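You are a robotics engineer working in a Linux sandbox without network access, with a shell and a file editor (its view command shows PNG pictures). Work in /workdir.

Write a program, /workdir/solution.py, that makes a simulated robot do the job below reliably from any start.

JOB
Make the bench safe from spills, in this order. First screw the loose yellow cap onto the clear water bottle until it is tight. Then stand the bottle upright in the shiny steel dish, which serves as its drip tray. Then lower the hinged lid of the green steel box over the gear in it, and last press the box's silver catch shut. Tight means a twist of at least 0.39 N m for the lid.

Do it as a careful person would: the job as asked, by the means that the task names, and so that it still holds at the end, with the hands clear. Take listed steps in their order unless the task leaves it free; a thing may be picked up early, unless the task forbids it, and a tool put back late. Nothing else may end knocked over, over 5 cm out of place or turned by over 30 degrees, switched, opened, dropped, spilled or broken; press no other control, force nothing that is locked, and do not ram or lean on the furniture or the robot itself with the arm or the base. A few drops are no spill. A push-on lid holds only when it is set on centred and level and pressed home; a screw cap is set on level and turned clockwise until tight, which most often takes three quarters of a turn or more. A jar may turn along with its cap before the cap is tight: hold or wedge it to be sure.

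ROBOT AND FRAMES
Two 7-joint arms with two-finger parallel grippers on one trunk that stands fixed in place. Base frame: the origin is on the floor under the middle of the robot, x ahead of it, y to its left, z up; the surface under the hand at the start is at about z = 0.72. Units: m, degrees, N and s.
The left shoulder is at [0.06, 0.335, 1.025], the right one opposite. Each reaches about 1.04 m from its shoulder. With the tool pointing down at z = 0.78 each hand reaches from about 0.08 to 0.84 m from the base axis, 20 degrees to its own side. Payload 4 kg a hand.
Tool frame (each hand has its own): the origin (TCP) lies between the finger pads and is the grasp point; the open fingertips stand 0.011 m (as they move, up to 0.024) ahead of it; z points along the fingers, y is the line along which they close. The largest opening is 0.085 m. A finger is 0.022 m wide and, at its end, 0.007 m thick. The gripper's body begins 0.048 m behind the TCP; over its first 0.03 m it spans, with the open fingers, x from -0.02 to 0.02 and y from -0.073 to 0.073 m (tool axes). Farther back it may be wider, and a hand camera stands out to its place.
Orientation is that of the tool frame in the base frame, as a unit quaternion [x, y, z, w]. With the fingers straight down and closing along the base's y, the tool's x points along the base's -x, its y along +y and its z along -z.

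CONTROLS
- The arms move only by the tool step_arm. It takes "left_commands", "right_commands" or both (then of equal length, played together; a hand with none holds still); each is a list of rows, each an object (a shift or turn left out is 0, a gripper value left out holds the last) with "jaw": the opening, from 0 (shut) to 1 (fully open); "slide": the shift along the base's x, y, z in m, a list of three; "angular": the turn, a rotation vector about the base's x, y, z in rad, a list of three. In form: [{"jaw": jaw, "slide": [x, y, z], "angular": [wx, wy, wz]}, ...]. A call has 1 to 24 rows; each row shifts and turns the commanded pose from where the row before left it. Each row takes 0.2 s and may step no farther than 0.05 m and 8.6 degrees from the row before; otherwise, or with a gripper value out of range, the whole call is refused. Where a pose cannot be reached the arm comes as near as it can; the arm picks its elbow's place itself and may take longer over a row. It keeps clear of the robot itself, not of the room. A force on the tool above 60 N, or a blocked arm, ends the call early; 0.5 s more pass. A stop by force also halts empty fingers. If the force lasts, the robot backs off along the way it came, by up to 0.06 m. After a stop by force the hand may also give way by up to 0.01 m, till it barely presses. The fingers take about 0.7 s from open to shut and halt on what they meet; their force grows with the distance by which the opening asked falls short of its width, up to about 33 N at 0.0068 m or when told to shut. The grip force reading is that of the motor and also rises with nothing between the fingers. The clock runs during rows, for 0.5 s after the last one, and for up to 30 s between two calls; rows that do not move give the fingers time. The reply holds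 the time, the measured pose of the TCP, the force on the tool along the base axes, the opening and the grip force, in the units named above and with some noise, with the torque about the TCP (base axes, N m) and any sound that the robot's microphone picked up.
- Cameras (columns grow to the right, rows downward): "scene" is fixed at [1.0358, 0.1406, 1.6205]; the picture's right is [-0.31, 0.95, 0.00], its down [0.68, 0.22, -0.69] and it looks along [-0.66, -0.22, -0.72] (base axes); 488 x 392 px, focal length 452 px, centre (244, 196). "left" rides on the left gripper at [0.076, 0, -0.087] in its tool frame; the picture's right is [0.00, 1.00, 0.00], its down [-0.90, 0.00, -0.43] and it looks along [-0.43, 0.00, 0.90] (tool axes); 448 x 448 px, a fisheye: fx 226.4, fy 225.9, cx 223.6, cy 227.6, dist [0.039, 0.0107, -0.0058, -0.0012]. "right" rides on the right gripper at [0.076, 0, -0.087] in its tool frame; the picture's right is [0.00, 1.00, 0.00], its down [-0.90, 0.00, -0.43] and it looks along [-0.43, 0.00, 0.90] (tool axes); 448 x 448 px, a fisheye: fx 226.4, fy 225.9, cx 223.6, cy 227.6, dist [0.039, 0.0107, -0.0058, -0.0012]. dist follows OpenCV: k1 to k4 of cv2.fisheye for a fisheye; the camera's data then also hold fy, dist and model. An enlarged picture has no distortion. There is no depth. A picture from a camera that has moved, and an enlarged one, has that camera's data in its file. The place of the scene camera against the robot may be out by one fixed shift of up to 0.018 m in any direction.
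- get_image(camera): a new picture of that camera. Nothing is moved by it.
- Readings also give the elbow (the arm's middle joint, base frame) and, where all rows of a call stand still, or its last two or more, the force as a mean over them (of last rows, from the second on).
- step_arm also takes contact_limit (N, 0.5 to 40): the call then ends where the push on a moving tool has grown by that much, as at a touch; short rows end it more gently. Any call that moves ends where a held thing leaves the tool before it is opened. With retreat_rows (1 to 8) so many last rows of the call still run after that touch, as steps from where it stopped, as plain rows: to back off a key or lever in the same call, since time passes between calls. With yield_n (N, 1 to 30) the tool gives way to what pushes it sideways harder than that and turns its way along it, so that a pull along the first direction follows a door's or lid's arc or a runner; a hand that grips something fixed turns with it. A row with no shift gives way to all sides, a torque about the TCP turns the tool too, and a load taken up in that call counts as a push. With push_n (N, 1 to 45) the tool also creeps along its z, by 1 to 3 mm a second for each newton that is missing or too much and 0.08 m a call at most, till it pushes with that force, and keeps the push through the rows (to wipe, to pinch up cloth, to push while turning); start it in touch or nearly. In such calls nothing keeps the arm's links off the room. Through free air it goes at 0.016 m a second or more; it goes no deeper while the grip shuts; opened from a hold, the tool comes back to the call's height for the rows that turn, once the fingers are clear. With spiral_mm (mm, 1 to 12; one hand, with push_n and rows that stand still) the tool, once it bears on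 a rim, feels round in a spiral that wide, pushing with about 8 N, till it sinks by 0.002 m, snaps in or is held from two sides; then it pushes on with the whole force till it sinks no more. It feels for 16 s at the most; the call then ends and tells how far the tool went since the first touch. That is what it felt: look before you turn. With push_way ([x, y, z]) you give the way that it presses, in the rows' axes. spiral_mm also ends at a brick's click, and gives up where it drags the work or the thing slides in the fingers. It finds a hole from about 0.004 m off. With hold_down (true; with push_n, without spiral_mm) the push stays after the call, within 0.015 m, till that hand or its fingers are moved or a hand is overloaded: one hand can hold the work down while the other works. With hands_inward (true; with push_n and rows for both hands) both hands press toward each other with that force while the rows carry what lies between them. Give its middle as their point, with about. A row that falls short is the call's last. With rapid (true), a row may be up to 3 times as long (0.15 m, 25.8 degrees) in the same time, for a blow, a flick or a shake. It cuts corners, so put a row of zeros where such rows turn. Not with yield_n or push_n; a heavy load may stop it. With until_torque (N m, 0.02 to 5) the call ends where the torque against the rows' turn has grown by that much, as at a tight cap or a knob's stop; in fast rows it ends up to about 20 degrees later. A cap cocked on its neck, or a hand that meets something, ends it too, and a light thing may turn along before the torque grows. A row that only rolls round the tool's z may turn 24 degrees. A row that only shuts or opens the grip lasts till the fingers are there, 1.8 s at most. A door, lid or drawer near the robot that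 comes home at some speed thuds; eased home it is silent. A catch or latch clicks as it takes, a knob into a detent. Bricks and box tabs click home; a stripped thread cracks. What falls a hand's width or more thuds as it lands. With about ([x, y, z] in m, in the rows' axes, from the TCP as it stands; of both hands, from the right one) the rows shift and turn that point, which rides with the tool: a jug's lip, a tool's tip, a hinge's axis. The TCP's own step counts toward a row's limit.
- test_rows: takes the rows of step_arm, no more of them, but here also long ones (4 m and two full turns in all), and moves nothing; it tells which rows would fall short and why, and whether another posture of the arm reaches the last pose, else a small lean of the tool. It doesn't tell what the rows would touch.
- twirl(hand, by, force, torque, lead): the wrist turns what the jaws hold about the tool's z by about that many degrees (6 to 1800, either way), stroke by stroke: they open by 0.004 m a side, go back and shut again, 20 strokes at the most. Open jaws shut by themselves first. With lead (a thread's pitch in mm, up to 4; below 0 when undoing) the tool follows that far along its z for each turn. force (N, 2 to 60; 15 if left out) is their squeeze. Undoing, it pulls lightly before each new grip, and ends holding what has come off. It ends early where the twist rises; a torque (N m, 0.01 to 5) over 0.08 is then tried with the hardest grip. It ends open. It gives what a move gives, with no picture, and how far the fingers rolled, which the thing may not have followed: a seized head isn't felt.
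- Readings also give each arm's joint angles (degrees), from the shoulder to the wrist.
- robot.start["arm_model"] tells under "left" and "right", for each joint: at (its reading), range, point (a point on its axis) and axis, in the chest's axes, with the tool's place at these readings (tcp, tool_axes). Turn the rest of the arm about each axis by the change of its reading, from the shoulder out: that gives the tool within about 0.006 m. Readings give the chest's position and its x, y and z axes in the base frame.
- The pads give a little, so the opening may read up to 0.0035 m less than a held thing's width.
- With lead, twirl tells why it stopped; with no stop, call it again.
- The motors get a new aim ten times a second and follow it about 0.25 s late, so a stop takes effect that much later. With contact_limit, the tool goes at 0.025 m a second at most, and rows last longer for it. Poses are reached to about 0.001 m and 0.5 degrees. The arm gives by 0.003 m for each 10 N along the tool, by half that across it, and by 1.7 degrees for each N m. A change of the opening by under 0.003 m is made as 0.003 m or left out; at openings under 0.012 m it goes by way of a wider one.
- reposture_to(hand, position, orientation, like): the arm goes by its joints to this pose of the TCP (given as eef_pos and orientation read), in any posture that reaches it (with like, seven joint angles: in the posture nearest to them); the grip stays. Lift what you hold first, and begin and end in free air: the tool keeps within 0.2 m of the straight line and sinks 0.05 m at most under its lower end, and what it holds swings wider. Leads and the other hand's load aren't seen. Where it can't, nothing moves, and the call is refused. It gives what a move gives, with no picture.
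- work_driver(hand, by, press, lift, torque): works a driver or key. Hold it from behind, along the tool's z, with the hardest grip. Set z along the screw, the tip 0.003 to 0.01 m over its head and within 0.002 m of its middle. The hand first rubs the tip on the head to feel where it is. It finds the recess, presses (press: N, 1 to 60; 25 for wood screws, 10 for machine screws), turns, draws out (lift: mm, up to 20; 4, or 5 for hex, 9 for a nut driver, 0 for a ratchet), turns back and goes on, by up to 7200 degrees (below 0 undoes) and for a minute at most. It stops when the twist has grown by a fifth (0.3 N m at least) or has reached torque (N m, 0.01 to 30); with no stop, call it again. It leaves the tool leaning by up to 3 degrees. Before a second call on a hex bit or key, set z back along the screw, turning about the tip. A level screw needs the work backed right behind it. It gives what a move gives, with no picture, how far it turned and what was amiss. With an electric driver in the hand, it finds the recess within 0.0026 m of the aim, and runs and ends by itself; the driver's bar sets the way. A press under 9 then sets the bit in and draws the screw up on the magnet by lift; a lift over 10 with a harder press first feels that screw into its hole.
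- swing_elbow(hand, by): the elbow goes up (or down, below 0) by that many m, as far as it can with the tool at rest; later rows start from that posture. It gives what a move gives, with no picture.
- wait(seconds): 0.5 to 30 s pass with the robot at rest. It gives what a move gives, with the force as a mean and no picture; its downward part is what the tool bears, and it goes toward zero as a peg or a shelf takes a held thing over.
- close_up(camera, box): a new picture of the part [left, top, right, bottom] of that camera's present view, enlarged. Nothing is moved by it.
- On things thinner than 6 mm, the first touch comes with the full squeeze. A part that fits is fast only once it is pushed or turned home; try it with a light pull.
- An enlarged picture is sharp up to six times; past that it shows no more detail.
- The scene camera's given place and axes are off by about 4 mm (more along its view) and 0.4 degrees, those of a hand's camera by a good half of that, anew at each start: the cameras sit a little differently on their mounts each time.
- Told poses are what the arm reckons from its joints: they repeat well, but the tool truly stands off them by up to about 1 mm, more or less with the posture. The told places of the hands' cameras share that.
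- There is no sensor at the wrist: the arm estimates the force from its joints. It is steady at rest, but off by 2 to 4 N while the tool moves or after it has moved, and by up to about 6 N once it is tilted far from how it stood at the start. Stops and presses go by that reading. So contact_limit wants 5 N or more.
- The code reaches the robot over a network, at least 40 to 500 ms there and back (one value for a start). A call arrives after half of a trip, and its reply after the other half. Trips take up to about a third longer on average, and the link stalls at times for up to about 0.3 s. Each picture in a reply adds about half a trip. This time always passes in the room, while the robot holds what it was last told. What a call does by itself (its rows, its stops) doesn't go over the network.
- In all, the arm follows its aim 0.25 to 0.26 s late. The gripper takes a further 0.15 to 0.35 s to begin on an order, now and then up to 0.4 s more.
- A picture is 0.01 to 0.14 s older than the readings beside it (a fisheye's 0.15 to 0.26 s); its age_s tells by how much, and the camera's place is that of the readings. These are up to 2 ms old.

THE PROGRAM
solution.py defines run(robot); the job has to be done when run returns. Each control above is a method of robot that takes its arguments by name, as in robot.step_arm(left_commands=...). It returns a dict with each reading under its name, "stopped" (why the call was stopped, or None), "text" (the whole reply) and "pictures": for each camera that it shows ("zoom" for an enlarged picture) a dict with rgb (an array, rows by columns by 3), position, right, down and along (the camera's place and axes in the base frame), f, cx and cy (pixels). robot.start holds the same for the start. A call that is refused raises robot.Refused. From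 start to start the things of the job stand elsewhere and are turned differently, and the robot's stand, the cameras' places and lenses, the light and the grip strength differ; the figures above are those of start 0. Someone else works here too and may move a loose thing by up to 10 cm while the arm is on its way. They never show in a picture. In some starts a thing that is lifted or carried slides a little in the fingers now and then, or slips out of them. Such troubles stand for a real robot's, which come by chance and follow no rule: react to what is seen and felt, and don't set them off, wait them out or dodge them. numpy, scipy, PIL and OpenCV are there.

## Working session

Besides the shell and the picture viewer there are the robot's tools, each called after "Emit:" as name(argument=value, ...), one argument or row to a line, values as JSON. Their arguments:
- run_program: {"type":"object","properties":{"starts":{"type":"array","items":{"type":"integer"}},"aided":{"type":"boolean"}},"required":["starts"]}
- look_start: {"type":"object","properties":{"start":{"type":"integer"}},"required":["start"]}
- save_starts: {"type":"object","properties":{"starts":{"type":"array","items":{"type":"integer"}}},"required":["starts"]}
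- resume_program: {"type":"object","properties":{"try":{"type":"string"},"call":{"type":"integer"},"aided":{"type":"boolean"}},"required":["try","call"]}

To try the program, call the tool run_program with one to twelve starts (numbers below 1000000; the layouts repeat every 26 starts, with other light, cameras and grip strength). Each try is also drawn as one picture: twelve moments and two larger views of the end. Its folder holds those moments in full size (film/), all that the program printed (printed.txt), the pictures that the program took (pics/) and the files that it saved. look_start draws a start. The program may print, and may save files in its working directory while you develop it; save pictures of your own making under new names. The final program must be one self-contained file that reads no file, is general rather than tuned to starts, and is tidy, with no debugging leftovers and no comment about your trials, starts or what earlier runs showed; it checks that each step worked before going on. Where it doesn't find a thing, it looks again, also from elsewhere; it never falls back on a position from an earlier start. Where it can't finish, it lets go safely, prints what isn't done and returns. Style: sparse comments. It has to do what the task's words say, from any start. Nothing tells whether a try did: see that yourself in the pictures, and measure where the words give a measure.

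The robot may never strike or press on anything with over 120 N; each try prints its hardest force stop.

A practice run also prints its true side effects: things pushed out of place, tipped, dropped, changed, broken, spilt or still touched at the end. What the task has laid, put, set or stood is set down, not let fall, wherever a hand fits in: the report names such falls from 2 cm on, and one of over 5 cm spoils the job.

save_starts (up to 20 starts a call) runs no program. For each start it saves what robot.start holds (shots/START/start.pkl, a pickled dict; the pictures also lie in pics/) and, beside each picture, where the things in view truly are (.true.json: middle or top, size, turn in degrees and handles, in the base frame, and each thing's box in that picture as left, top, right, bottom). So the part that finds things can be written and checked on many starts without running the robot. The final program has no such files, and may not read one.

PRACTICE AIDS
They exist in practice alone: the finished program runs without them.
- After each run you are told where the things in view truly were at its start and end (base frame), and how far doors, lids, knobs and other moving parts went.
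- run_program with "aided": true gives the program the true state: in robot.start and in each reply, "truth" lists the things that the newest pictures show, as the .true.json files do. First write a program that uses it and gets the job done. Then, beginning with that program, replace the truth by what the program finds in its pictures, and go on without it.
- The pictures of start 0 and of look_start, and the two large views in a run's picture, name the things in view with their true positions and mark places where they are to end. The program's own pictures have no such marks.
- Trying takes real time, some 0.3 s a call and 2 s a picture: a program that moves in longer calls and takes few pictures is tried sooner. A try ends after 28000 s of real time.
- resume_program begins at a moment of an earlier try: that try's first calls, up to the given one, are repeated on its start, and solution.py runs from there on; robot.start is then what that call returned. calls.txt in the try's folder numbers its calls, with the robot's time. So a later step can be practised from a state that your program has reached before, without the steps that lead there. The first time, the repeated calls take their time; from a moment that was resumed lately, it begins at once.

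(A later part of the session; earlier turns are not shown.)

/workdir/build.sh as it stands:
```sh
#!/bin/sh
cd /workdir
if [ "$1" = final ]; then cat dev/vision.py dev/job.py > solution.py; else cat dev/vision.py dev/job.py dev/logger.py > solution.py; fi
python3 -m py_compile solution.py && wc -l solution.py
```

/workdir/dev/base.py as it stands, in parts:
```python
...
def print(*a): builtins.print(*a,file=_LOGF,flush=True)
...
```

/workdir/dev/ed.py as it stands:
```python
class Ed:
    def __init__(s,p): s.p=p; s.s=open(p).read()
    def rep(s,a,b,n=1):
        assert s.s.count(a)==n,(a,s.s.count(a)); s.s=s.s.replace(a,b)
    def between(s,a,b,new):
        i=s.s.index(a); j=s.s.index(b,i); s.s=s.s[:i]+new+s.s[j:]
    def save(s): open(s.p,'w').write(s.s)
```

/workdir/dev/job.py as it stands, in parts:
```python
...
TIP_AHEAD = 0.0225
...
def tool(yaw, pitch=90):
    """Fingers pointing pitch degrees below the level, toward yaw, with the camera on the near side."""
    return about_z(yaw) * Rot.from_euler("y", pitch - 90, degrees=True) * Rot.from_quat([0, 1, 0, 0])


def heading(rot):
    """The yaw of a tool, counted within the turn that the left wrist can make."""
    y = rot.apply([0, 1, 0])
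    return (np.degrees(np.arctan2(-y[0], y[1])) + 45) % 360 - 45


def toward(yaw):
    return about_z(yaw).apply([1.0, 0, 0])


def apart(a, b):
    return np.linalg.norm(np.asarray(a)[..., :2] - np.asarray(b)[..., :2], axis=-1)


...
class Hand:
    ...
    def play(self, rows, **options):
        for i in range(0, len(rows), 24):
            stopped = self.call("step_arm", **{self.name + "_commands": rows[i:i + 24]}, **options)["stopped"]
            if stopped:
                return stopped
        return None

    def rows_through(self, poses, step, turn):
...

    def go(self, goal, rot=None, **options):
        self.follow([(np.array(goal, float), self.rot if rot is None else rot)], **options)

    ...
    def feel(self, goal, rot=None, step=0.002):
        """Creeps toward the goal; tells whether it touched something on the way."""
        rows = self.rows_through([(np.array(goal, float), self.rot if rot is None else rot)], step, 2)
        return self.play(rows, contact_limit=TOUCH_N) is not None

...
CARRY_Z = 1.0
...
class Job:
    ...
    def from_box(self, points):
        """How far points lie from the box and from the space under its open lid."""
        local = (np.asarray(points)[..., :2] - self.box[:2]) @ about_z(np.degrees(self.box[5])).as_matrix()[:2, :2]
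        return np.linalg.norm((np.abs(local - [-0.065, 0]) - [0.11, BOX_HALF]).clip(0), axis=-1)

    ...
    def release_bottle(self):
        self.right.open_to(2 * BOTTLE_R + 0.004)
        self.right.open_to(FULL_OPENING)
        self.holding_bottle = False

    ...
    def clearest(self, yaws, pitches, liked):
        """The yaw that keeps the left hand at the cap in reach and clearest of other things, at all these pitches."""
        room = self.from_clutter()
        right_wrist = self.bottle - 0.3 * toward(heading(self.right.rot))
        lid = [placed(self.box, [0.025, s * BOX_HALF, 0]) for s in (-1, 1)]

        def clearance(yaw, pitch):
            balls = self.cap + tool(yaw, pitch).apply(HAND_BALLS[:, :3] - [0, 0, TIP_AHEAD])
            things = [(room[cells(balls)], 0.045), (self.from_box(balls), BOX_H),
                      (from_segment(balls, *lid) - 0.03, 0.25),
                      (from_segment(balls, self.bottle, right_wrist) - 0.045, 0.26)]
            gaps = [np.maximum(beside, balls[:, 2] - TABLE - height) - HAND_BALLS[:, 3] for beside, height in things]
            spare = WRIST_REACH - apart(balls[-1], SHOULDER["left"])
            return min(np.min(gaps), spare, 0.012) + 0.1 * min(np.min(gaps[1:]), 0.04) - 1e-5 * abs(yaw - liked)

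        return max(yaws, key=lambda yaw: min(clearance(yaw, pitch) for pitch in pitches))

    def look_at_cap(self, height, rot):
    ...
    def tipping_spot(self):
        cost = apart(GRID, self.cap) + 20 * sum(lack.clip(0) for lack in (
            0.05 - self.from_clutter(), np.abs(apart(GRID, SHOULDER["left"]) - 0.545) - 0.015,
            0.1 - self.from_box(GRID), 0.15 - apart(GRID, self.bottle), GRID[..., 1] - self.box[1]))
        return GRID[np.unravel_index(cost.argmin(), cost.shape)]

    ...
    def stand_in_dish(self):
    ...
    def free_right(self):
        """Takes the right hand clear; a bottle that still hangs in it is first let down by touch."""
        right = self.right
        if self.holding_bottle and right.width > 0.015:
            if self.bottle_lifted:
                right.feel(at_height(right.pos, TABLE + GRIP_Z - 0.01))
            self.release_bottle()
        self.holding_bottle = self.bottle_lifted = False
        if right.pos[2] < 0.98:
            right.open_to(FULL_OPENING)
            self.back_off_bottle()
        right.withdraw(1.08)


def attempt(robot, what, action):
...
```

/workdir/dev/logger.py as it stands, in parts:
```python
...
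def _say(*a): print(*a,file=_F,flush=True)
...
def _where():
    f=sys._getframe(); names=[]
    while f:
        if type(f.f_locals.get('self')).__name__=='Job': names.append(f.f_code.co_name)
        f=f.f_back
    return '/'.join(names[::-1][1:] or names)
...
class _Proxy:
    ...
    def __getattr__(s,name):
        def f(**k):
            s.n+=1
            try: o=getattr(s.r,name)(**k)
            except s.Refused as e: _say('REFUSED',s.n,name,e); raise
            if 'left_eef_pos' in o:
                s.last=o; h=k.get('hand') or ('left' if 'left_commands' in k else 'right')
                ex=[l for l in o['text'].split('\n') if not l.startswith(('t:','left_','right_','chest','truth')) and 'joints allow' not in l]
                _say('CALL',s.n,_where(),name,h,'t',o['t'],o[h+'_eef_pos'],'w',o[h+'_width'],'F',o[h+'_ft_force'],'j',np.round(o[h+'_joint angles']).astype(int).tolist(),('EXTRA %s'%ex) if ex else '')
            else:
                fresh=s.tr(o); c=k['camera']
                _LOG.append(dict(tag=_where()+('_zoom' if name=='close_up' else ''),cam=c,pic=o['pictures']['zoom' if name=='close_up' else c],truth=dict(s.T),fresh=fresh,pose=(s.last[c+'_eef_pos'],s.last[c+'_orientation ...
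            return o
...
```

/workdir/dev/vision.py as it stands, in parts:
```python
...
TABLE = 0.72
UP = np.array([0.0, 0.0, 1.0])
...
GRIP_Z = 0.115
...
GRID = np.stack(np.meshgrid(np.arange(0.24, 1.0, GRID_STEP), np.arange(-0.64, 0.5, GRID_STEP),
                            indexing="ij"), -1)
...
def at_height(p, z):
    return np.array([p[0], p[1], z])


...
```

View /workdir/dev/o.png

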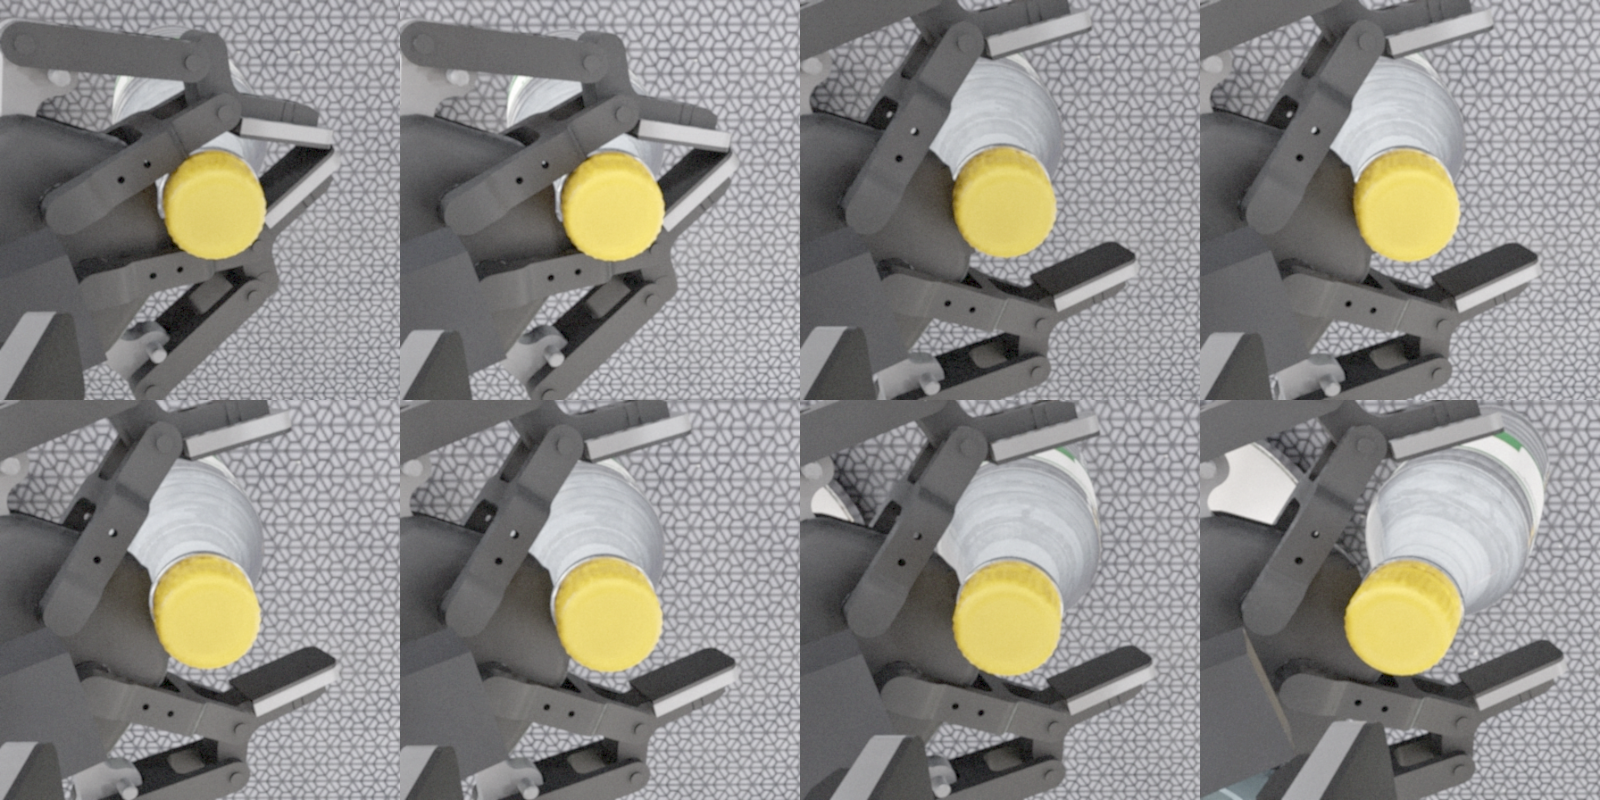

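```bash
cd /workdir && grep -n "CALL\|PRINT" runs/030_start145/dev.txt | awk 'NR>50' | grep -B7 "PRINT" | cut -c1-330 | sed 's/step_arm //; s/F \[[^]]*\]//' | head -42
```

```text
175:CALL 156 pick_cap/tip_cap left t 286.8 [0.274, -0.1718, 0.7434] w 0.0316  j [45, 83, -55, 126, -33, -97, 43] EXTRA ["stopped in row 16 (left hand): the force on the tool changed by as much as was asked; the commanded pose now lies on the row's line, as far along as the tool got"]
176:CALL 157 pick_cap/tip_cap left t 288.2 [0.2741, -0.1719, 0.7433] w 0.0405  j [45, 83, -55, 126, -33, -97, 43] 
177:CALL 158 pick_cap/tip_cap left t 289.8 [0.2739, -0.1713, 0.7905] w 0.0405  j [44, 77, -60, 128, -40, -96, 45] 
178:CALL 159 pick_cap/tip_cap left t 293.1 [0.2823, -0.1804, 0.9995] w 0.0405  j [38, 60, -87, 63, -118, -101, 122] 
179:CALL 160 pick_cap left t 294.5 [0.2825, -0.1804, 0.9992] w 0.0524  j [38, 60, -87, 63, -118, -101, 122] 
180:CALL 161 pick_cap left t 297.2 [0.2819, -0.1801, 0.9986] w 0.0524  j [41, 72, -112, 64, -97, -117, 175] EXTRA ['left hand out of reach, approached as far as the arm can: row 8 (row 8: joint 6, 7 at its end (1 is at the shoulder); short by 0.001 m and 4.0 degrees)']
181:CALL 162 pick_cap left t 298.2 [0.282, -0.18, 0.9988] w 0.0524  j [41, 72, -112, 64, -97, -117, 176] EXTRA ['left hand out of reach, approached as far as the arm can: row 1 (row 1: joint 6, 7 at its end (1 is at the shoulder); short by 0.001 m and 7.0 degrees)']
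182:PRINT Trying to screw the cap on: the left hand cannot reach [ 0.282 -0.18   1.   ]
--
309:CALL 229 pick_cap left t 407.9 [0.4309, -0.1608, 1.0008] w 0.0524  j [50, 46, -7, 46, 5, 88, 79] 
310:CALL 230 pick_cap left t 409.9 [0.2842, -0.1818, 1.0004] w 0.0524  j [58, 38, -17, 63, 11, 81, 107] 
311:CALL 231 pick_cap/look_at_cap left t 411.5 [0.286, -0.1811, 0.8702] w 0.0524  j [58, 44, -16, 76, 12, 61, 105] 
313:CALL 234 pick_cap/look_at_cap left t 413.6 [0.2837, -0.1797, 0.7942] w 0.0524  j [58, 50, -15, 81, 14, 51, 103] 
315:CALL 237 pick_cap/tip_cap left t 416.7 [0.2841, -0.1797, 1.0011] w 0.0524  j [57, 37, -18, 64, 11, 80, 107] 
316:CALL 238 pick_cap/tip_cap left t 420.6 [0.2816, -0.1838, 0.7835] w 0.0524  j [83, 62, 8, 61, 18, 76, 50] EXTRA ['left hand out of reach, approached as far as the arm can: row 16 (row 16: the arm would meet the other arm; short by 0.003 m and 4.0 degrees)']
317:CALL 239 pick_cap/tip_cap left t 421.7 [0.2818, -0.1834, 0.7833] w 0.0524  j [84, 62, 9, 61, 18, 75, 49] EXTRA ['left hand out of reach, approached as far as the arm can: row 1 (row 1: the arm would meet the other arm; short by 0.002 m and 4.0 degrees)']
318:PRINT Trying to screw the cap on: the left hand cannot reach [ 0.282 -0.183  0.781]
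--
443:CALL 304 pick_cap left t 527.6 [0.4307, -0.1596, 1.001] w 0.0524  j [50, 46, -7, 46, 5, 88, 80] 
444:CALL 305 pick_cap left t 530.0 [0.2853, -0.1816, 1.0001] w 0.0524  j [62, 37, -8, 63, 4, 80, 66] 
445:CALL 306 pick_cap/look_at_cap left t 531.6 [0.2838, -0.1812, 0.8699] w 0.0524  j [63, 43, -6, 77, 5, 61, 65] 
447:CALL 309 pick_cap/look_at_cap left t 534.5 [0.2833, -0.1795, 0.7959] w 0.0524  j [62, 48, -7, 81, 6, 50, 64] 
449:CALL 312 pick_cap/tip_cap left t 538.2 [0.2836, -0.1798, 0.998] w 0.0524  j [62, 36, -8, 64, 5, 79, 66] 
450:CALL 313 pick_cap/tip_cap left t 541.3 [0.2805, -0.1819, 0.7852] w 0.0524  j [83, 61, 7, 62, 20, 75, 48] EXTRA ['left hand out of reach, approached as far as the arm can: row 11 (row 11: the arm would meet the other arm; short by 0.003 m and 4.0 degrees)']
451:CALL 314 pick_cap/tip_cap left t 542.3 [0.2807, -0.1818, 0.7851] w 0.0524  j [83, 61, 7, 62, 20, 75, 48] EXTRA ['left hand out of reach, approached as far as the arm can: row 1 (row 1: the arm would meet the other arm; short by 0.004 m and 5.0 degrees)']
452:PRINT Trying to screw the cap on: the left hand cannot reach [ 0.281 -0.182  0.781]
--
578:CALL 380 pick_cap left t 648.8 [0.4326, -0.1596, 0.9983] w 0.0524  j [50, 46, -8, 46, 6, 88, 80] 
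579:CALL 381 pick_cap left t 650.8 [0.2842, -0.1825, 1.0014] w 0.0524  j [58, 37, -18, 63, 11, 81, 106] 
580:CALL 382 pick_cap/look_at_cap left t 652.4 [0.2862, -0.1813, 0.8695] w 0.0524  j [58, 44, -16, 76, 12, 62, 105] 
582:CALL 385 pick_cap/look_at_cap left t 654.4 [0.2834, -0.18, 0.7945] w 0.0524  j [58, 50, -15, 81, 15, 52, 103] 
584:CALL 388 pick_cap/tip_cap left t 658.1 [0.2837, -0.1794, 0.9991] w 0.0524  j [58, 37, -17, 64, 10, 80, 107] 
585:CALL 389 pick_cap/tip_cap left t 662.9 [0.2821, -0.1849, 0.7844] w 0.0524  j [83, 62, 8, 61, 19, 76, 49] EXTRA ['left hand out of reach, approached as far as the arm can: row 16 (row 16: the arm would meet the other arm; short by 0.003 m and 4.0 degrees)']
586:CALL 390 pick_cap/tip_cap left t 663.9 [0.2821, -0.1849, 0.7844] w 0.0524  j [83, 62, 8, 61, 19, 76, 49] EXTRA ['left hand out of reach, approached as far as the arm can: row 1 (row 1: the arm would meet the other arm; short by 0.004 m and 4.0 degrees)']
587:PRINT Trying to screw the cap on: the left hand cannot reach [ 0.282 -0.183  0.781]
--
712:CALL 455 pick_cap left t 769.0 [0.4331, -0.1599, 0.999] w 0.0524  j [50, 46, -6, 46, 4, 88, 80] 
713:CALL 456 pick_cap left t 771.2 [0.2854, -0.1813, 1.0003] w 0.0524  j [57, 38, -18, 63, 11, 80, 107] 
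714:CALL 457 pick_cap/look_at_cap left t 772.8 [0.2854, -0.1824, 0.8704] w 0.0524  j [58, 44, -16, 76, 13, 62, 104] 
716:CALL 460 pick_cap/look_at_cap left t 774.8 [0.2842, -0.1798, 0.7944] w 0.0524  j [58, 50, -14, 81, 14, 52, 104] 
718:CALL 463 pick_cap/tip_cap left t 777.8 [0.2847, -0.1796, 1.0006] w 0.0524  j [58, 37, -17, 64, 10, 80, 107] 
719:CALL 464 pick_cap/tip_cap left t 781.8 [0.2822, -0.1832, 0.7838] w 0.0524  j [83, 62, 8, 62, 19, 75, 48] EXTRA ['left hand out of reach, approached as far as the arm can: row 16 (row 16: the arm would meet the other arm; short by 0.003 m and 4.0 degrees)']
```

View /workdir/runs/030_start145/film.png

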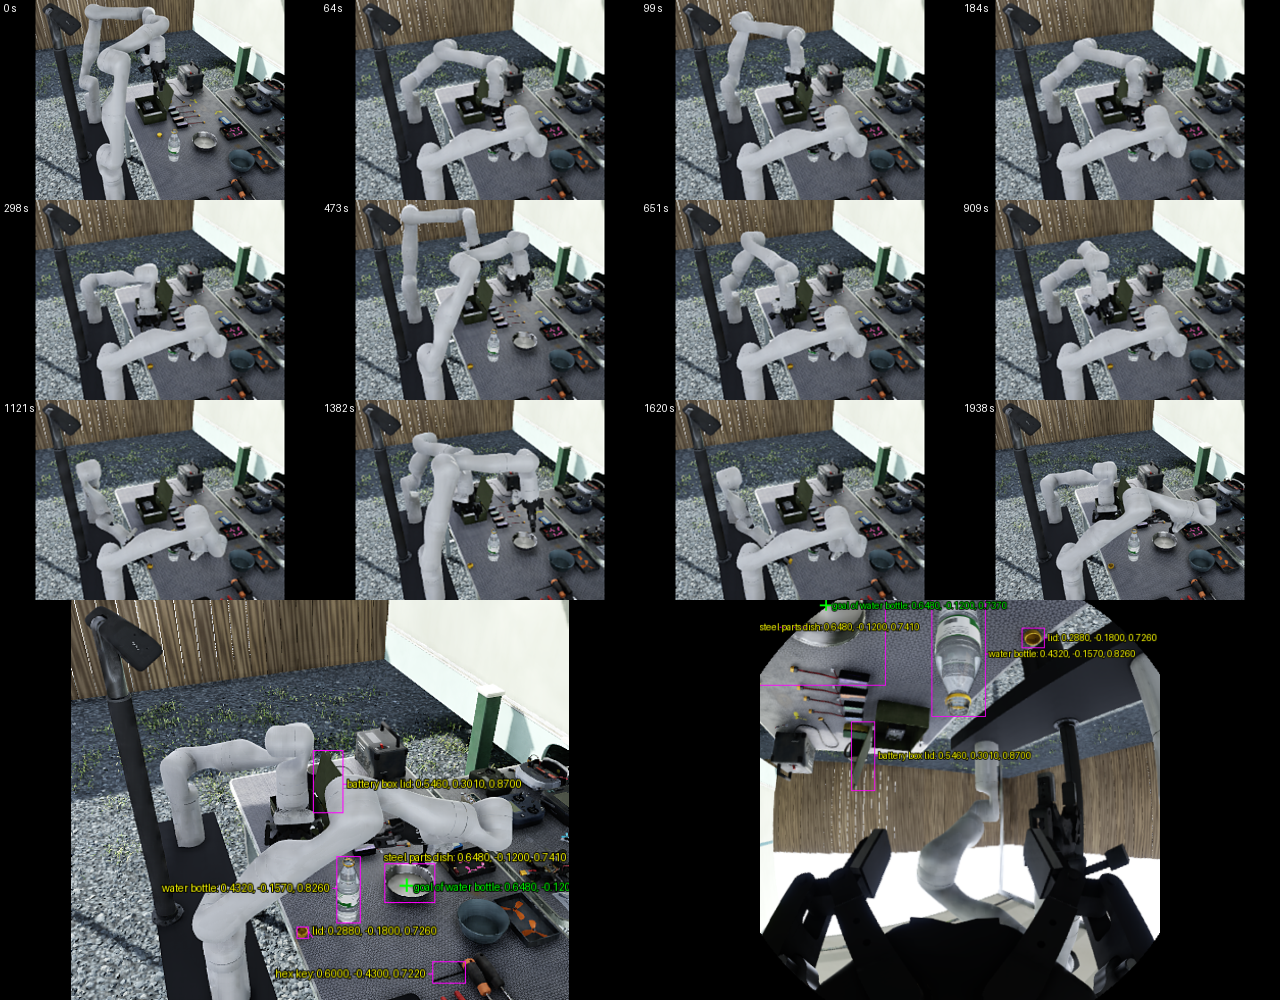

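```bash
cd /workdir && python3 - <<'EOF'
import glob,re
for d in sorted(glob.glob('runs/0[23]*_start*/dev.txt')):
    L=open(d).read().split('\n')
    for i,l in enumerate(L):
        if l.startswith('CALL') and 'held thing left' in l and ' left t' in l:
            pos=re.search(r't [\d.]+ (\[.*?\])',l).group(1); where=l.split()[2]
            nxt=[m for m in L[i:] if 'look_at_cap/measure_cap' in m and float(m.split('q ')[-1])>0.8][:1]
            tips=0
            for m in L[i+2:]:
                if 'held thing' in m or 'seat_cap' in m: break
                tips+= 'tip_cap/shut_on_cap' in m
            print(d[5:-8],where,pos,'->',re.search(r'yellow (\[.*?\])',nxt[0]).group(1) if nxt else None,'tips',tips)
EOF
grep -n "tip_cap" runs/030_start145/dev.txt | head -14 | cut -c1-150 | sed 's/step_arm //; s/F \[[^]]*\]//'; grep -rn "test_rows" dev/*.py | head -3
```

```text
020_start17 pick_cap [0.4702, -0.0008, 0.9991] -> None tips 0
020_start17 pick_cap [0.4693, 0.0007, 0.9027] -> None tips 0
023_start24 pick_cap [0.5187, 0.0013, 0.8875] -> [ 0.5166 -0.002   0.7276] tips 0
023_start26 pick_cap [0.4687, -0.0481, 0.8877] -> [ 0.5451 -0.0273  0.7304] tips 2
023_start26 pick_cap/tip_cap [0.4031, -0.0119, 0.7546] -> [ 0.4146 -0.0174  0.7281] tips 0
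023_start26 pick_cap [0.4154, -0.0161, 0.9987] -> None tips 0
024_start26 pick_cap [0.4687, -0.0478, 0.9996] -> [ 0.4507 -0.0568  0.7288] tips 0
026_start102 pick_cap [0.5188, -0.0, 0.9217] -> [ 0.5145 -0.0045  0.7284] tips 0
026_start102 pick_cap [0.5145, -0.004, 0.8898] -> [ 0.5082 -0.0085  0.7273] tips 0
026_start102 pick_cap [0.5084, -0.009, 0.948] -> [ 0.4799 -0.0333  0.7274] tips 0
026_start103 pick_cap [0.4684, -0.0497, 0.8293] -> [ 0.422  -0.0674  0.7303] tips 2
026_start103 pick_cap [0.4214, -0.0546, 0.9821] -> [ 0.3815 -0.0805  0.7307] tips 2
026_start103 pick_cap [0.4274, -0.0472, 0.8199] -> [ 0.4242 -0.0486  0.7292] tips 0
026_start105 stand_in_dish [0.4202, -0.1709, 0.9001] -> None tips 0
027_start103 pick_cap [0.4687, -0.0492, 0.8432] -> [ 0.3846 -0.0688  0.7304] tips 2
027_start111 pick_cap [0.4688, 0.0003, 0.9813] -> [ 0.4683 -0.0066  0.7284] tips 0
028_start123 carry_bottle [0.5107, -0.0999, 0.9018] -> None tips 0
030_start123 carry_bottle [0.5097, -0.1002, 0.9011] -> None tips 0
030_start145 pick_cap [0.4186, 0.0487, 0.9574] -> [ 0.306  -0.0586  0.7308] tips 11
134:CALL 125 pick_cap/tip_cap left t 193.1 [0.3075, -0.0572, 0.9992] w 0.0524  j [52, 23, -8, 86, 4, 71, 74] 
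135:CALL 126 pick_cap/tip_cap left t 198.7 [0.31, -0.0546, 0.9602] w 0.0524  j [77, 26, 29, 92, -13, 66, -89] 
136:CALL 127 pick_cap/tip_cap left t 202.1 [0.3094, -0.0549, 0.7822] w 0.0524  j [33, 47, -2, 105, -48, 46, -40] 
137:CALL 128 pick_cap/tip_cap left t 207.2 [0.3094, -0.0548, 0.7449] w 0.0524  j [32, 52, -4, 105, -50, 43, -36] 
138:CALL 129 pick_cap/tip_cap/shut_on_cap left t 208.8 [0.3097, -0.055, 0.7455] w 0.0312  j [32, 52, -4, 105, -50, 43, -36] 
139:CALL 130 pick_cap/tip_cap left t 210.4 [0.3088, -0.0544, 0.781] w 0.0312  j [32, 47, -3, 105, -48, 46, -40] 
140:CALL 131 pick_cap/tip_cap left t 216.1 [0.2715, -0.157, 0.9996] w 0.0312  j [72, 32, 10, 71, -5, 77, -25] 
141:CALL 132 pick_cap/tip_cap left t 218.7 [0.2682, -0.1662, 0.8092] w 0.0312  j [70, 45, 5, 85, -5, 50, -18] 
142:CALL 133 pick_cap/tip_cap left t 222.1 [0.2681, -0.1659, 0.7656] w 0.0312  j [94, 57, 12, 130, -34, -54, -15] 
143:CALL 134 pick_cap/tip_cap left t 225.9 [0.2678, -0.1664, 0.741] w 0.0312  j [93, 61, 11, 128, -33, -56, -16] EXTRA ["sto
144:CALL 135 pick_cap/tip_cap left t 227.2 [0.2679, -0.1665, 0.7411] w 0.0405  j [93, 61, 11, 128, -32, -56, -16] 
145:CALL 136 pick_cap/tip_cap left t 228.8 [0.268, -0.1655, 0.7897] w 0.0405  j [92, 52, 11, 131, -34, -51, -11] 
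146:CALL 137 pick_cap/tip_cap left t 233.3 [0.2821, -0.181, 0.9993] w 0.0405  j [80, 37, 26, 65, -16, 81, -10] 
165:CALL 146 pick_cap/tip_cap left t 246.4 [0.2828, -0.1782, 1.0001] w 0.0524  j [66, 36, -1, 64, 1, 80, 98] 
```

```bash
cd /workdir && cat > /workdir/dev/probe1.py <<'EOF'


def run(robot):
    job = Job(robot); right = job.right; left = job.left
    cap = np.array([0.288, -0.18, 0.726])
    for yaw in range(0, 271, 30):
        first = tool(yaw, 55)
        grip = cap - first.apply([0.011, 0, TIP_AHEAD]) - 0.005 * UP
        rows = left.rows_through([(at_height(grip, CARRY_Z), tool(yaw)), (grip + 0.06 * UP, tool(yaw)), (grip + 0.035 * UP, first), (grip, first)], 0.3, 30)
        o = robot.test_rows(left_commands=rows)
        print(yaw, len(rows), {k: v for k, v in o.items() if k not in ("pictures",)} if yaw == 0 else o["text"][:260])
EOF
cat dev/vision.py dev/job.py dev/probe1.py > solution.py
```

```text
(no output)
```

Emit:
resume_program(
  try="030_start145",
  call=237,
)

```text
start 145: the program ran to its end; ended at 420 s after 10 calls; force stops 0; side effects: water bottle is still touched; picture: runs/035_start145/film.png
truly, at the start (base frame, m): water bottle middle [0.433, -0.159, 0.826], turned -67.0 degrees; steel parts dish middle [0.648, -0.12, 0.741], turned 90.0 degrees; battery box lid middle [0.546, 0.301, 0.87], turned to 105.0 degrees (shut 0.0, open 105.0); battery box catch middle [0.353, 0.296, 0.799], turned to 90.0 degrees (shut 0.0, open 90.0); green steel battery box middle [0.434, 0.3, 0.757], turned -90.0 degrees; black dual charger middle [0.438, 0.35, 0.739], turned -90.0 degrees; power bank middle [0.442, 0.24, 0.731], turned -90.0 degrees; blue flight battery middle [0.601, 0.278, 0.733], turned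 3.0 degrees; green flight battery middle [0.601, 0.212, 0.733], turned -2.0 degrees; mug middle [0.585, 0.51, 0.767], turned 30.0 degrees; orange flight battery middle [0.601, 0.148, 0.733], turned 1.0 degrees; green battery lead middle [0.674, 0.216, 0.728]
truly, at the end (base frame, m): water bottle middle [0.43, -0.159, 0.826], turned -67.0 degrees; steel parts dish middle [0.648, -0.12, 0.741], turned 90.0 degrees; battery box lid middle [0.546, 0.301, 0.87], turned to 105.0 degrees (shut 0.0, open 105.0); battery box catch middle [0.353, 0.296, 0.799], turned to 90.0 degrees (shut 0.0, open 90.0); lid middle [0.285, -0.18, 0.726], turned 93.0 degrees; purple flight battery middle [0.601, 0.082, 0.733], turned -4.0 degrees; hex key middle [0.6, -0.43, 0.722], turned 0.0 degrees; orange flight battery middle [0.601, 0.148, 0.733], turned 1.0 degrees; purple battery lead middle [0.681, 0.083, 0.728]; grey wash bowl middle [0.763, -0.335, 0.747], turned -90.0 degrees; kitchen scale middle [0.38, -0.55, 0.729], turned -90.0 degrees; power bank middle [0.442, 0.24, 0.731], turned -90.0 degrees; orange battery lead middle [0.681, 0.156, 0.728]; green flight battery middle [0.601, 0.212, 0.733], turned -2.0 degrees; cross screwdriver middle [0.655, -0.53, 0.735], turned -92.0 degrees; pliers middle [0.567, -0.582, 0.728], turned -85.0 degrees
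truly, parts that move: battery box lid turns from 0 (shut) to 105 (open) degrees: 105 at the start, 105 to 105 on the way, 105 at the end; battery box catch turns from 0 (shut) to 90 (open) degrees: 90 at the start, 90 to 90 on the way, 90 at the end; kitchen scale tare button slides from 0 (shut) to 2 (open) mm: -0 at the start, -0 to -0 on the way, -0 at the end
0 5 {'stopped': None, 'text': 'every row is in reach', 'every row is in reach': ''}
30 6 left hand would fall short: row 5, 6 (row 5: the arm would meet the other arm; short by 0.004 m and 5.0 degrees; no clear posture reaches the last pose from here; it does with the tool turned by [-11.0, -6.0, -9.0] degrees about the base axes)
60 7 every row is in reach
90 8 every row is in reach
120 9 left hand would fall short: row 9 (row 9: joint 6 at its end (1 is at the shoulder); short by 0.019 m and 1.0 degrees; no clear posture reaches the last pose from here; it does with the tool turned by [-13.0, -7.0, 0.0] degrees about the base axes)
150 10 left hand would fall short: row 10 (row 10: the arm would meet the other arm; short by 0.006 m and 0.0 degrees; no clear posture reaches the last pose from here; it does with the tool turned by [-8.0, -13.0, 0.0] degrees about the base axes)
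180 11 left hand would fall short: row 11 (row 11: the arm would meet the other arm; short by 0.01 m and 0.0 degrees; no clear posture reaches the last pose from here; it does with the tool turned by [9.0, -11.0, -6.0] degrees about the base axes)
210 12 every row is in reach
240 13 every row is in reach
270 14 every row is in reach
```

```bash
cd /workdir/dev && python3 - <<'EOF'
from ed import Ed
e=Ed('job.py')
e.rep('''    def go(self, goal, rot=None, **options):
''','''    def can_follow(self, poses):
        reply = self.robot.test_rows(**{self.name + "_commands": self.rows_through(poses, 0.3, 30)})
        return "fall short" not in reply["text"]

    def go(self, goal, rot=None, **options):
''')
e.rep('''        return max(yaws, key=lambda yaw: min(clearance(yaw, pitch) for pitch in pitches))
''','''        def in_reach(yaw):
            rot = tool(yaw, pitches[-1])
            way_down = [(at_height(self.cap, z), tool(yaw)) for z in (CARRY_Z, TABLE + 0.08)]
            return self.left.can_follow([*way_down, (self.cap - rot.apply([0, 0, TIP_AHEAD]), rot)])

        ranked = sorted(((min(clearance(yaw, pitch) for pitch in pitches), yaw) for yaw in yaws), reverse=True)
        return next((yaw for gap, yaw in ranked if gap > 0.004 and in_reach(yaw)), ranked[0][1])
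''')
e.rep('''            0.1 - self.from_box(GRID), 0.15 - apart(GRID, self.bottle), GRID[..., 1] - self.box[1]))
''','''            0.1 - self.from_box(GRID), 0.15 - apart(GRID, self.bottle), GRID[..., 1] - self.box[1],
            0.39 - GRID[..., 0]))
''')
e.rep('''            if self.bottle_lifted:
                right.feel(at_height(right.pos, TABLE + GRIP_Z - 0.01))
            self.release_bottle()
''','''            if self.bottle_lifted:
                right.feel(at_height(right.pos, TABLE + GRIP_Z - 0.01))
            by_the_neck = right.width < 0.05
            self.release_bottle()
            if by_the_neck:
                # The neck's ring may rest on the palm: sink under it, and let the bottle right itself.
                back = -toward(heading(right.rot))
                right.feel(right.pos + 0.006 * back - 0.012 * UP)
                right.go(right.pos + 0.07 * back, step=0.004)
''')
e.save()
EOF
cd /workdir && cat > dev/probe1.py <<'EOF'


def run(robot):
    job = Job(robot)
    job.capped = job.holding_bottle = job.bottle_lifted = True
    job.free_right()
    print(job.right.readings["right_ft_force"])
    job.stand_in_dish()
EOF
python3 - <<'EOF'
s=open('/workdir/dev/logger.py').read()
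s=s.replace("            if 'left_eef_pos' in o:","            if name=='test_rows': _say('TEST',s.n,_where(),o['text'][:120])\n            elif 'left_eef_pos' in o:")
open('/workdir/dev/logger.py','w').write(s)
EOF
cat dev/vision.py dev/job.py dev/probe1.py dev/logger.py > solution.py
```

```text
(no output)
```

Emit:
resume_program(
  try="030_start123",
  call=112,
)

```text
start 123: the program ran to its end; ended at 297 s after 73 calls; force stops 0; side effects: none; picture: runs/036_start123/film.png
truly, at the start (base frame, m): water bottle middle [0.59, -0.191, 0.826], turned -90.0 degrees; steel parts dish middle [0.56, -0.327, 0.741], turned 83.0 degrees; battery box lid middle [0.546, 0.251, 0.87], turned to 105.0 degrees (shut 0.0, open 105.0); battery box catch middle [0.353, 0.246, 0.799], turned to 90.0 degrees (shut 0.0, open 90.0); lid middle [0.42, 0.0, 0.726], turned -90.0 degrees
truly, at the end (base frame, m): water bottle middle [0.56, -0.326, 0.84], turned -89.0 degrees; steel parts dish middle [0.56, -0.327, 0.741], turned 83.0 degrees; battery box lid middle [0.546, 0.251, 0.87], turned to 105.0 degrees (shut 0.0, open 105.0); battery box catch middle [0.353, 0.246, 0.799], turned to 90.0 degrees (shut 0.0, open 90.0); lid middle [0.56, -0.326, 0.944], turned -48.0 degrees; hex key middle [0.6, -0.48, 0.722], turned 0.0 degrees; cross screwdriver middle [0.655, -0.58, 0.735], turned -92.0 degrees; pliers middle [0.567, -0.632, 0.728], turned -85.0 degrees; grey wash bowl middle [0.763, -0.385, 0.747], turned -90.0 degrees; nut driver middle [0.7, -0.585, 0.735], turned -87.0 degrees; kitchen scale middle [0.38, -0.6, 0.729], turned -90.0 degrees; purple flight battery middle [0.601, 0.032, 0.733], turned -4.0 degrees; orange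 flight battery middle [0.601, 0.098, 0.733], turned 1.0 degrees
truly, parts that move: battery box lid turns from 0 (shut) to 105 (open) degrees: 105 at the start, 105 to 105 on the way, 105 at the end; battery box catch turns from 0 (shut) to 90 (open) degrees: 90 at the start, 90 to 90 on the way, 90 at the end; dual charger current roller turns from 0 (shut) to 360 (open) degrees: -0 at the start, -0 to -0 on the way, -0 at the end; dual charger start key slides from 0 (shut) to 2 (open) mm: -0 at the start, -0 to -0 on the way, -0 at the end; dual charger store key slides from 0 (shut) to 2 (open) mm: -0 at the start, -0 to -0 on the way, -0 at the end; kitchen scale tare button slides from 0 (shut) to 2 (open) mm: -0 at the start, -0 to -0 on the way, -0 at the end
[2.2, -2.1, -3.8]
```

```bash
cd /workdir && grep "^CALL" runs/030_start145/dev.txt | awk '$2>=162 && $2<=175' | cut -c1-70; ./build.sh
```

```text
CALL 162 pick_cap step_arm left t 298.2 [0.282, -0.18, 0.9988] w 0.052
CALL 163 free_left step_arm left t 299.2 [0.282, -0.1801, 0.9987] w 0.
CALL 164 free_left step_arm left t 300.4 [0.2797, -0.1785, 1.0126] w 0
CALL 165 free_left step_arm left t 301.4 [0.2788, -0.1768, 1.0163] w 0
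CALL 166 free_left step_arm left t 302.8 [0.2788, -0.1768, 1.0162] w 0
CALL 167 release_bottle step_arm right t 304.2 [0.4307, -0.1612, 0.835
CALL 168 release_bottle step_arm right t 305.9 [0.4307, -0.1612, 0.835
CALL 169 free_right step_arm right t 306.9 [0.4307, -0.1612, 0.8351] w
CALL 170 back_off_bottle step_arm right t 309.0 [0.4766, -0.2511, 0.87
CALL 171 free_right step_arm right t 311.0 [0.4762, -0.2508, 1.0799] w
CALL 172 survey/to_lookout reposture_to right t 322.8 [0.5205, -0.3802
CALL 173 survey/to_lookout step_arm left t 323.8 [0.2775, -0.1768, 1.0
CALL 174 survey/to_lookout reposture_to left t 334.6 [0.4795, 0.2499, 
CALL 175 survey step_arm left t 335.6 [0.48, 0.2509, 1.1202] w 0.0853 
1239 solution.py
```

Emit:
resume_program(
  try="030_start145",
  call=68,
)

```text
start 145: the program ran to its end; ended at 485 s after 201 calls; force stops 0; side effects: none; picture: runs/037_start145/film.png
truly, at the start (base frame, m): water bottle middle [0.433, -0.159, 0.826], turned -67.0 degrees; steel parts dish middle [0.648, -0.12, 0.741], turned 90.0 degrees; battery box lid middle [0.546, 0.301, 0.87], turned to 105.0 degrees (shut 0.0, open 105.0); battery box catch middle [0.353, 0.296, 0.799], turned to 90.0 degrees (shut 0.0, open 90.0); green steel battery box middle [0.434, 0.3, 0.757], turned -90.0 degrees; black dual charger middle [0.438, 0.35, 0.739], turned -90.0 degrees; power bank middle [0.442, 0.24, 0.731], turned -90.0 degrees; blue flight battery middle [0.601, 0.278, 0.733], turned 3.0 degrees; green flight battery middle [0.601, 0.212, 0.733], turned -2.0 degrees; mug middle [0.585, 0.51, 0.767], turned 30.0 degrees; orange flight battery middle [0.601, 0.148, 0.733], turned 1.0 degrees; green battery lead middle [0.674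, 0.216, 0.728]
truly, at the end (base frame, m): water bottle middle [0.649, -0.117, 0.84], turned -119.0 degrees; steel parts dish middle [0.648, -0.12, 0.741], turned 90.0 degrees; battery box lid middle [0.439, 0.301, 0.792], turned to -0.0 degrees (shut 0.0, open 105.0); battery box catch middle [0.357, 0.3, 0.799], turned to -0.0 degrees (shut 0.0, open 90.0); lid middle [0.649, -0.117, 0.944], turned -148.0 degrees; green steel battery box middle [0.434, 0.3, 0.757], turned -90.0 degrees; grey wash bowl middle [0.763, -0.335, 0.747], turned -90.0 degrees; blue flight battery middle [0.601, 0.278, 0.733], turned 3.0 degrees; red spare stub antenna middle [0.823, -0.105, 0.729], turned 169.0 degrees; hex key middle [0.6, -0.43, 0.722], turned 0.0 degrees; sponge middle [0.585, 0.4, 0.736]; green flight battery middle [0.601, 0.212, 0.733], turned -2.0 degrees; mug middle [0.585, 0.51, 0.767], turned 30.0 degrees; red spare stub antenna middle [0.835, -0.058, 0.729], turned -166.0 degrees; orange flight battery middle [0.601, 0.148, 0.733], turned 1.0 degrees; pink left-hand push-on propeller middle [0.875, -0.11, 0.725], turned -90.0 degrees
truly, parts that move: battery box lid turns from 0 (shut) to 105 (open) degrees: 105 at the start, -0 to 105 on the way, -0 at the end; battery box catch turns from 0 (shut) to 90 (open) degrees: 90 at the start, -0 to 90 on the way, -0 at the end; dual charger current roller turns from 0 (shut) to 360 (open) degrees: -0 at the start, -0 to -0 on the way, -0 at the end; dual charger start key slides from 0 (shut) to 2 (open) mm: -0 at the start, -0 to -0 on the way, -0 at the end; dual charger store key slides from 0 (shut) to 2 (open) mm: -0 at the start, -0 to -0 on the way, -0 at the end; battery checker socket slides from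 0 (shut) to 0 (open) mm: -0 at the start, -0 to -0 on the way, -0 at the end; power station switch turns from -18 (shut) to 18 (open) degrees: -18 at the start, -18 to -18 on the way, -18 at the end
Done: the bottle is capped and in its dish, the box is shut and latched.
```

Emit:
resume_program(
  try="030_start145",
  call=174,
)

```text
start 145: the program ran to its end; ended at 1031 s after 402 calls; force stops 0; side effects: none; picture: runs/038_start145/film.png
truly, at the start (base frame, m): water bottle middle [0.433, -0.159, 0.826], turned -67.0 degrees; steel parts dish middle [0.648, -0.12, 0.741], turned 90.0 degrees; battery box lid middle [0.546, 0.301, 0.87], turned to 105.0 degrees (shut 0.0, open 105.0); battery box catch middle [0.353, 0.296, 0.799], turned to 90.0 degrees (shut 0.0, open 90.0); green steel battery box middle [0.434, 0.3, 0.757], turned -90.0 degrees; black dual charger middle [0.438, 0.35, 0.739], turned -90.0 degrees; power bank middle [0.442, 0.24, 0.731], turned -90.0 degrees; blue flight battery middle [0.601, 0.278, 0.733], turned 3.0 degrees; green flight battery middle [0.601, 0.212, 0.733], turned -2.0 degrees; mug middle [0.585, 0.51, 0.767], turned 30.0 degrees; orange flight battery middle [0.601, 0.148, 0.733], turned 1.0 degrees; green battery lead middle [0.674, 0.216, 0.728]
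truly, at the end (base frame, m): water bottle middle [0.651, -0.117, 0.84], turned -116.0 degrees; steel parts dish middle [0.648, -0.12, 0.741], turned 90.0 degrees; battery box lid middle [0.439, 0.301, 0.792], turned to -0.0 degrees (shut 0.0, open 105.0); battery box catch middle [0.357, 0.3, 0.799], turned to -0.0 degrees (shut 0.0, open 90.0); lid middle [0.651, -0.117, 0.944], turned 118.0 degrees; green steel battery box middle [0.434, 0.3, 0.757], turned -90.0 degrees; grey wash bowl middle [0.763, -0.335, 0.747], turned -90.0 degrees; red spare stub antenna middle [0.823, -0.105, 0.729], turned 169.0 degrees; blue flight battery middle [0.601, 0.278, 0.733], turned 3.0 degrees; hex key middle [0.6, -0.43, 0.722], turned 0.0 degrees; sponge middle [0.585, 0.4, 0.736]; green flight battery middle [0.601, 0.212, 0.733], turned -2.0 degrees; red spare stub antenna middle [0.835, -0.058, 0.729], turned -166.0 degrees; mug middle [0.585, 0.51, 0.767], turned 30.0 degrees; orange flight battery middle [0.601, 0.148, 0.733], turned 1.0 degrees; pink left-hand push-on propeller middle [0.875, -0.11, 0.725], turned -90.0 degrees
truly, parts that move: battery box lid turns from 0 (shut) to 105 (open) degrees: 105 at the start, -0 to 105 on the way, -0 at the end; battery box catch turns from 0 (shut) to 90 (open) degrees: 90 at the start, -0 to 90 on the way, -0 at the end; dual charger current roller turns from 0 (shut) to 360 (open) degrees: -0 at the start, -0 to -0 on the way, -0 at the end; dual charger start key slides from 0 (shut) to 2 (open) mm: -0 at the start, -0 to -0 on the way, -0 at the end; dual charger store key slides from 0 (shut) to 2 (open) mm: -0 at the start, -0 to -0 on the way, -0 at the end; battery checker socket slides from 0 (shut) to 0 (open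) mm: -0 at the start, -0 to -0 on the way, -0 at the end; power station switch turns from -18 (shut) to 18 (open) degrees: -18 at the start, -18 to -18 on the way, -18 at the end
Trying to screw the cap on: the left hand cannot reach [ 0.426 -0.161  1.   ]
Trying to screw the cap on: the left hand was stopped in row 3 (left hand): the held thing left the tool; the commanded pose is now the measured one
Done: the bottle is capped and in its dish, the box is shut and latched.
```

```bash
cd /workdir && for r in 037 038; do echo $r; grep -n "TEST\|shut_on_cap\|PRINT\|reach" runs/${r}_start145/dev.txt | cut -c1-170 | sed 's/step_arm //; s/F \[[^]]*\]//'; done
```

```text
037
32:TEST 43 pick_cap/clearest/in_reach every row is in reach
38:TEST 51 pick_cap/tip_cap/clearest/in_reach every row is in reach
39:TEST 52 pick_cap/tip_cap/clearest/in_reach every row is in reach
44:CALL 57 pick_cap/tip_cap/shut_on_cap left t 205.7 [0.3096, -0.055, 0.7475] w 0.0312  j [32, 51, -4, 105, -50, 43, -36] 
54:TEST 67 pick_cap/clearest/in_reach left hand would fall short: row 4, 5, 6, 7, 8 (row 4: joint 6, 7 at its end (1 is at the shoulder); short by 0.001 m and
55:TEST 68 pick_cap/clearest/in_reach left hand would fall short: row 4, 5, 6, 7, 8 (row 4: joint 6, 7 at its end (1 is at the shoulder); short by 0.001 m and
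56:TEST 69 pick_cap/clearest/in_reach left hand would fall short: row 4, 5, 6, 7, 8, 9 (row 4: joint 6, 7 at its end (1 is at the shoulder); short by 0.002 m 
57:TEST 70 pick_cap/clearest/in_reach every row is in reach
75:TEST 78 pick_cap/tip_cap/clearest/in_reach every row is in reach
79:CALL 82 pick_cap/tip_cap/shut_on_cap left t 253.9 [0.4793, -0.0128, 0.7482] w 0.0316  j [18, 82, -49, 40, -154, -97, 135] 
89:TEST 92 pick_cap/clearest/in_reach every row is in reach
100:CALL 106 pick_cap/shut_on_cap left t 296.1 [0.46, -0.0109, 0.7431] w 0.0312  j [49, 51, 14, 90, -17, 42, 124] 
178:PRINT Done: the bottle is capped and in its dish, the box is shut and latched.
038
74:TEST 49 pick_cap/clearest/in_reach every row is in reach
80:TEST 57 pick_cap/tip_cap/clearest/in_reach every row is in reach
85:CALL 62 pick_cap/tip_cap/shut_on_cap left t 431.5 [0.2844, -0.1766, 0.7466] w 0.0312  j [23, 64, -50, 115, -51, -23, -78] 
95:TEST 72 pick_cap/clearest/in_reach left hand would fall short: row 4, 5, 6, 7, 8 (row 4: joint 6, 7 at its end (1 is at the shoulder); short by 0.001 m and
96:TEST 73 pick_cap/clearest/in_reach left hand would fall short: row 4, 5, 6, 7, 8 (row 4: joint 6, 7 at its end (1 is at the shoulder); short by 0.001 m and
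97:TEST 74 pick_cap/clearest/in_reach left hand would fall short: row 4, 5, 6, 7, 8, 9 (row 4: joint 6, 7 at its end (1 is at the shoulder); short by 0.002 m 
98:TEST 75 pick_cap/clearest/in_reach every row is in reach
116:TEST 83 pick_cap/tip_cap/clearest/in_reach every row is in reach
117:TEST 84 pick_cap/tip_cap/clearest/in_reach every row is in reach
121:CALL 88 pick_cap/tip_cap/shut_on_cap left t 481.4 [0.4779, -0.0174, 0.7468] w 0.0312  j [18, 82, -48, 39, -154, -97, 136] 
129:TEST 96 pick_cap/clearest/in_reach left hand would fall short: row 4, 5, 6, 7, 8 (row 4: joint 6, 7 at its end (1 is at the shoulder); short by 0.001 m and
130:TEST 97 pick_cap/clearest/in_reach left hand would fall short: row 4, 5, 6, 7, 8 (row 4: joint 6, 7 at its end (1 is at the shoulder); short by 0.001 m and
131:TEST 98 pick_cap/clearest/in_reach left hand would fall short: row 4, 5, 6, 7, 8, 9 (row 4: joint 6, 7 at its end (1 is at the shoulder); short by 0.002 m 
132:TEST 99 pick_cap/clearest/in_reach every row is in reach
143:CALL 113 pick_cap/shut_on_cap left t 516.5 [0.4621, -0.0166, 0.7448] w 0.0312  j [14, 63, -50, 87, -126, -57, 145] 
146:CALL 117 seat_cap left t 523.1 [0.4457, -0.0791, 0.9983] w 0.0312  j [21, 72, -112, 62, -96, -117, 175] EXTRA ['left hand out of reach, ap
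147:CALL 118 seat_cap left t 524.1 [0.4454, -0.0779, 0.999] w 0.0312  j [21, 72, -112, 62, -96, -117, 175] EXTRA ['left hand out of reach, app
148:PRINT Trying to screw the cap on: the left hand cannot reach [ 0.426 -0.161  1.   ]
149:TEST 119 clearest/in_reach left hand would fall short: row 1, 2, 3, 4, 5 (row 1: joint 6, 7 at its end (1 is at the shoulder); short by 0.021 m and
150:TEST 120 clearest/in_reach left hand would fall short: row 1, 2, 3, 4, 5 (row 1: joint 6, 7 at its end (1 is at the shoulder); short by 0.021 m and
151:TEST 121 clearest/in_reach left hand would fall short: row 1, 2, 3, 4, 5, 6 (row 1: joint 6, 7 at its end (1 is at the shoulder); short by 0.016 m 
152:TEST 122 clearest/in_reach every row is in reach
197:TEST 178 pick_cap/clearest/in_reach every row is in reach
208:CALL 192 pick_cap/shut_on_cap left t 648.8 [0.4597, -0.0162, 0.7439] w 0.0308  j [36, 51, -7, 89, 8, 40, 102] 
212:PRINT Trying to screw the cap on: the left hand was stopped in row 3 (left hand): the held thing left the tool; the commanded pose is now the measured one
254:TEST 249 pick_cap/clearest/in_reach every row is in reach
260:TEST 257 pick_cap/tip_cap/clearest/in_reach every row is in reach
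261:TEST 258 pick_cap/tip_cap/clearest/in_reach every row is in reach
266:CALL 263 pick_cap/tip_cap/shut_on_cap left t 770.2 [0.4819, -0.0016, 0.7457] w 0.0316  j [32, 74, 11, 43, -25, 96, -22] 
274:TEST 271 pick_cap/clearest/in_reach every row is in reach
292:TEST 279 pick_cap/tip_cap/clearest/in_reach every row is in reach
293:TEST 280 pick_cap/tip_cap/clearest/in_reach every row is in reach
298:CALL 285 pick_cap/tip_cap/shut_on_cap left t 816.7 [0.4911, -0.0026, 0.7477] w 0.0316  j [35, 76, 22, 39, -34, 101, -19] 
306:TEST 293 pick_cap/clearest/in_reach every row is in reach
317:CALL 307 pick_cap/shut_on_cap left t 855.3 [0.4735, -0.0034, 0.7439] w 0.0312  j [38, 51, -1, 89, 1, 41, 110] 
395:PRINT Done: the bottle is capped and in its dish, the box is shut and latched.
```

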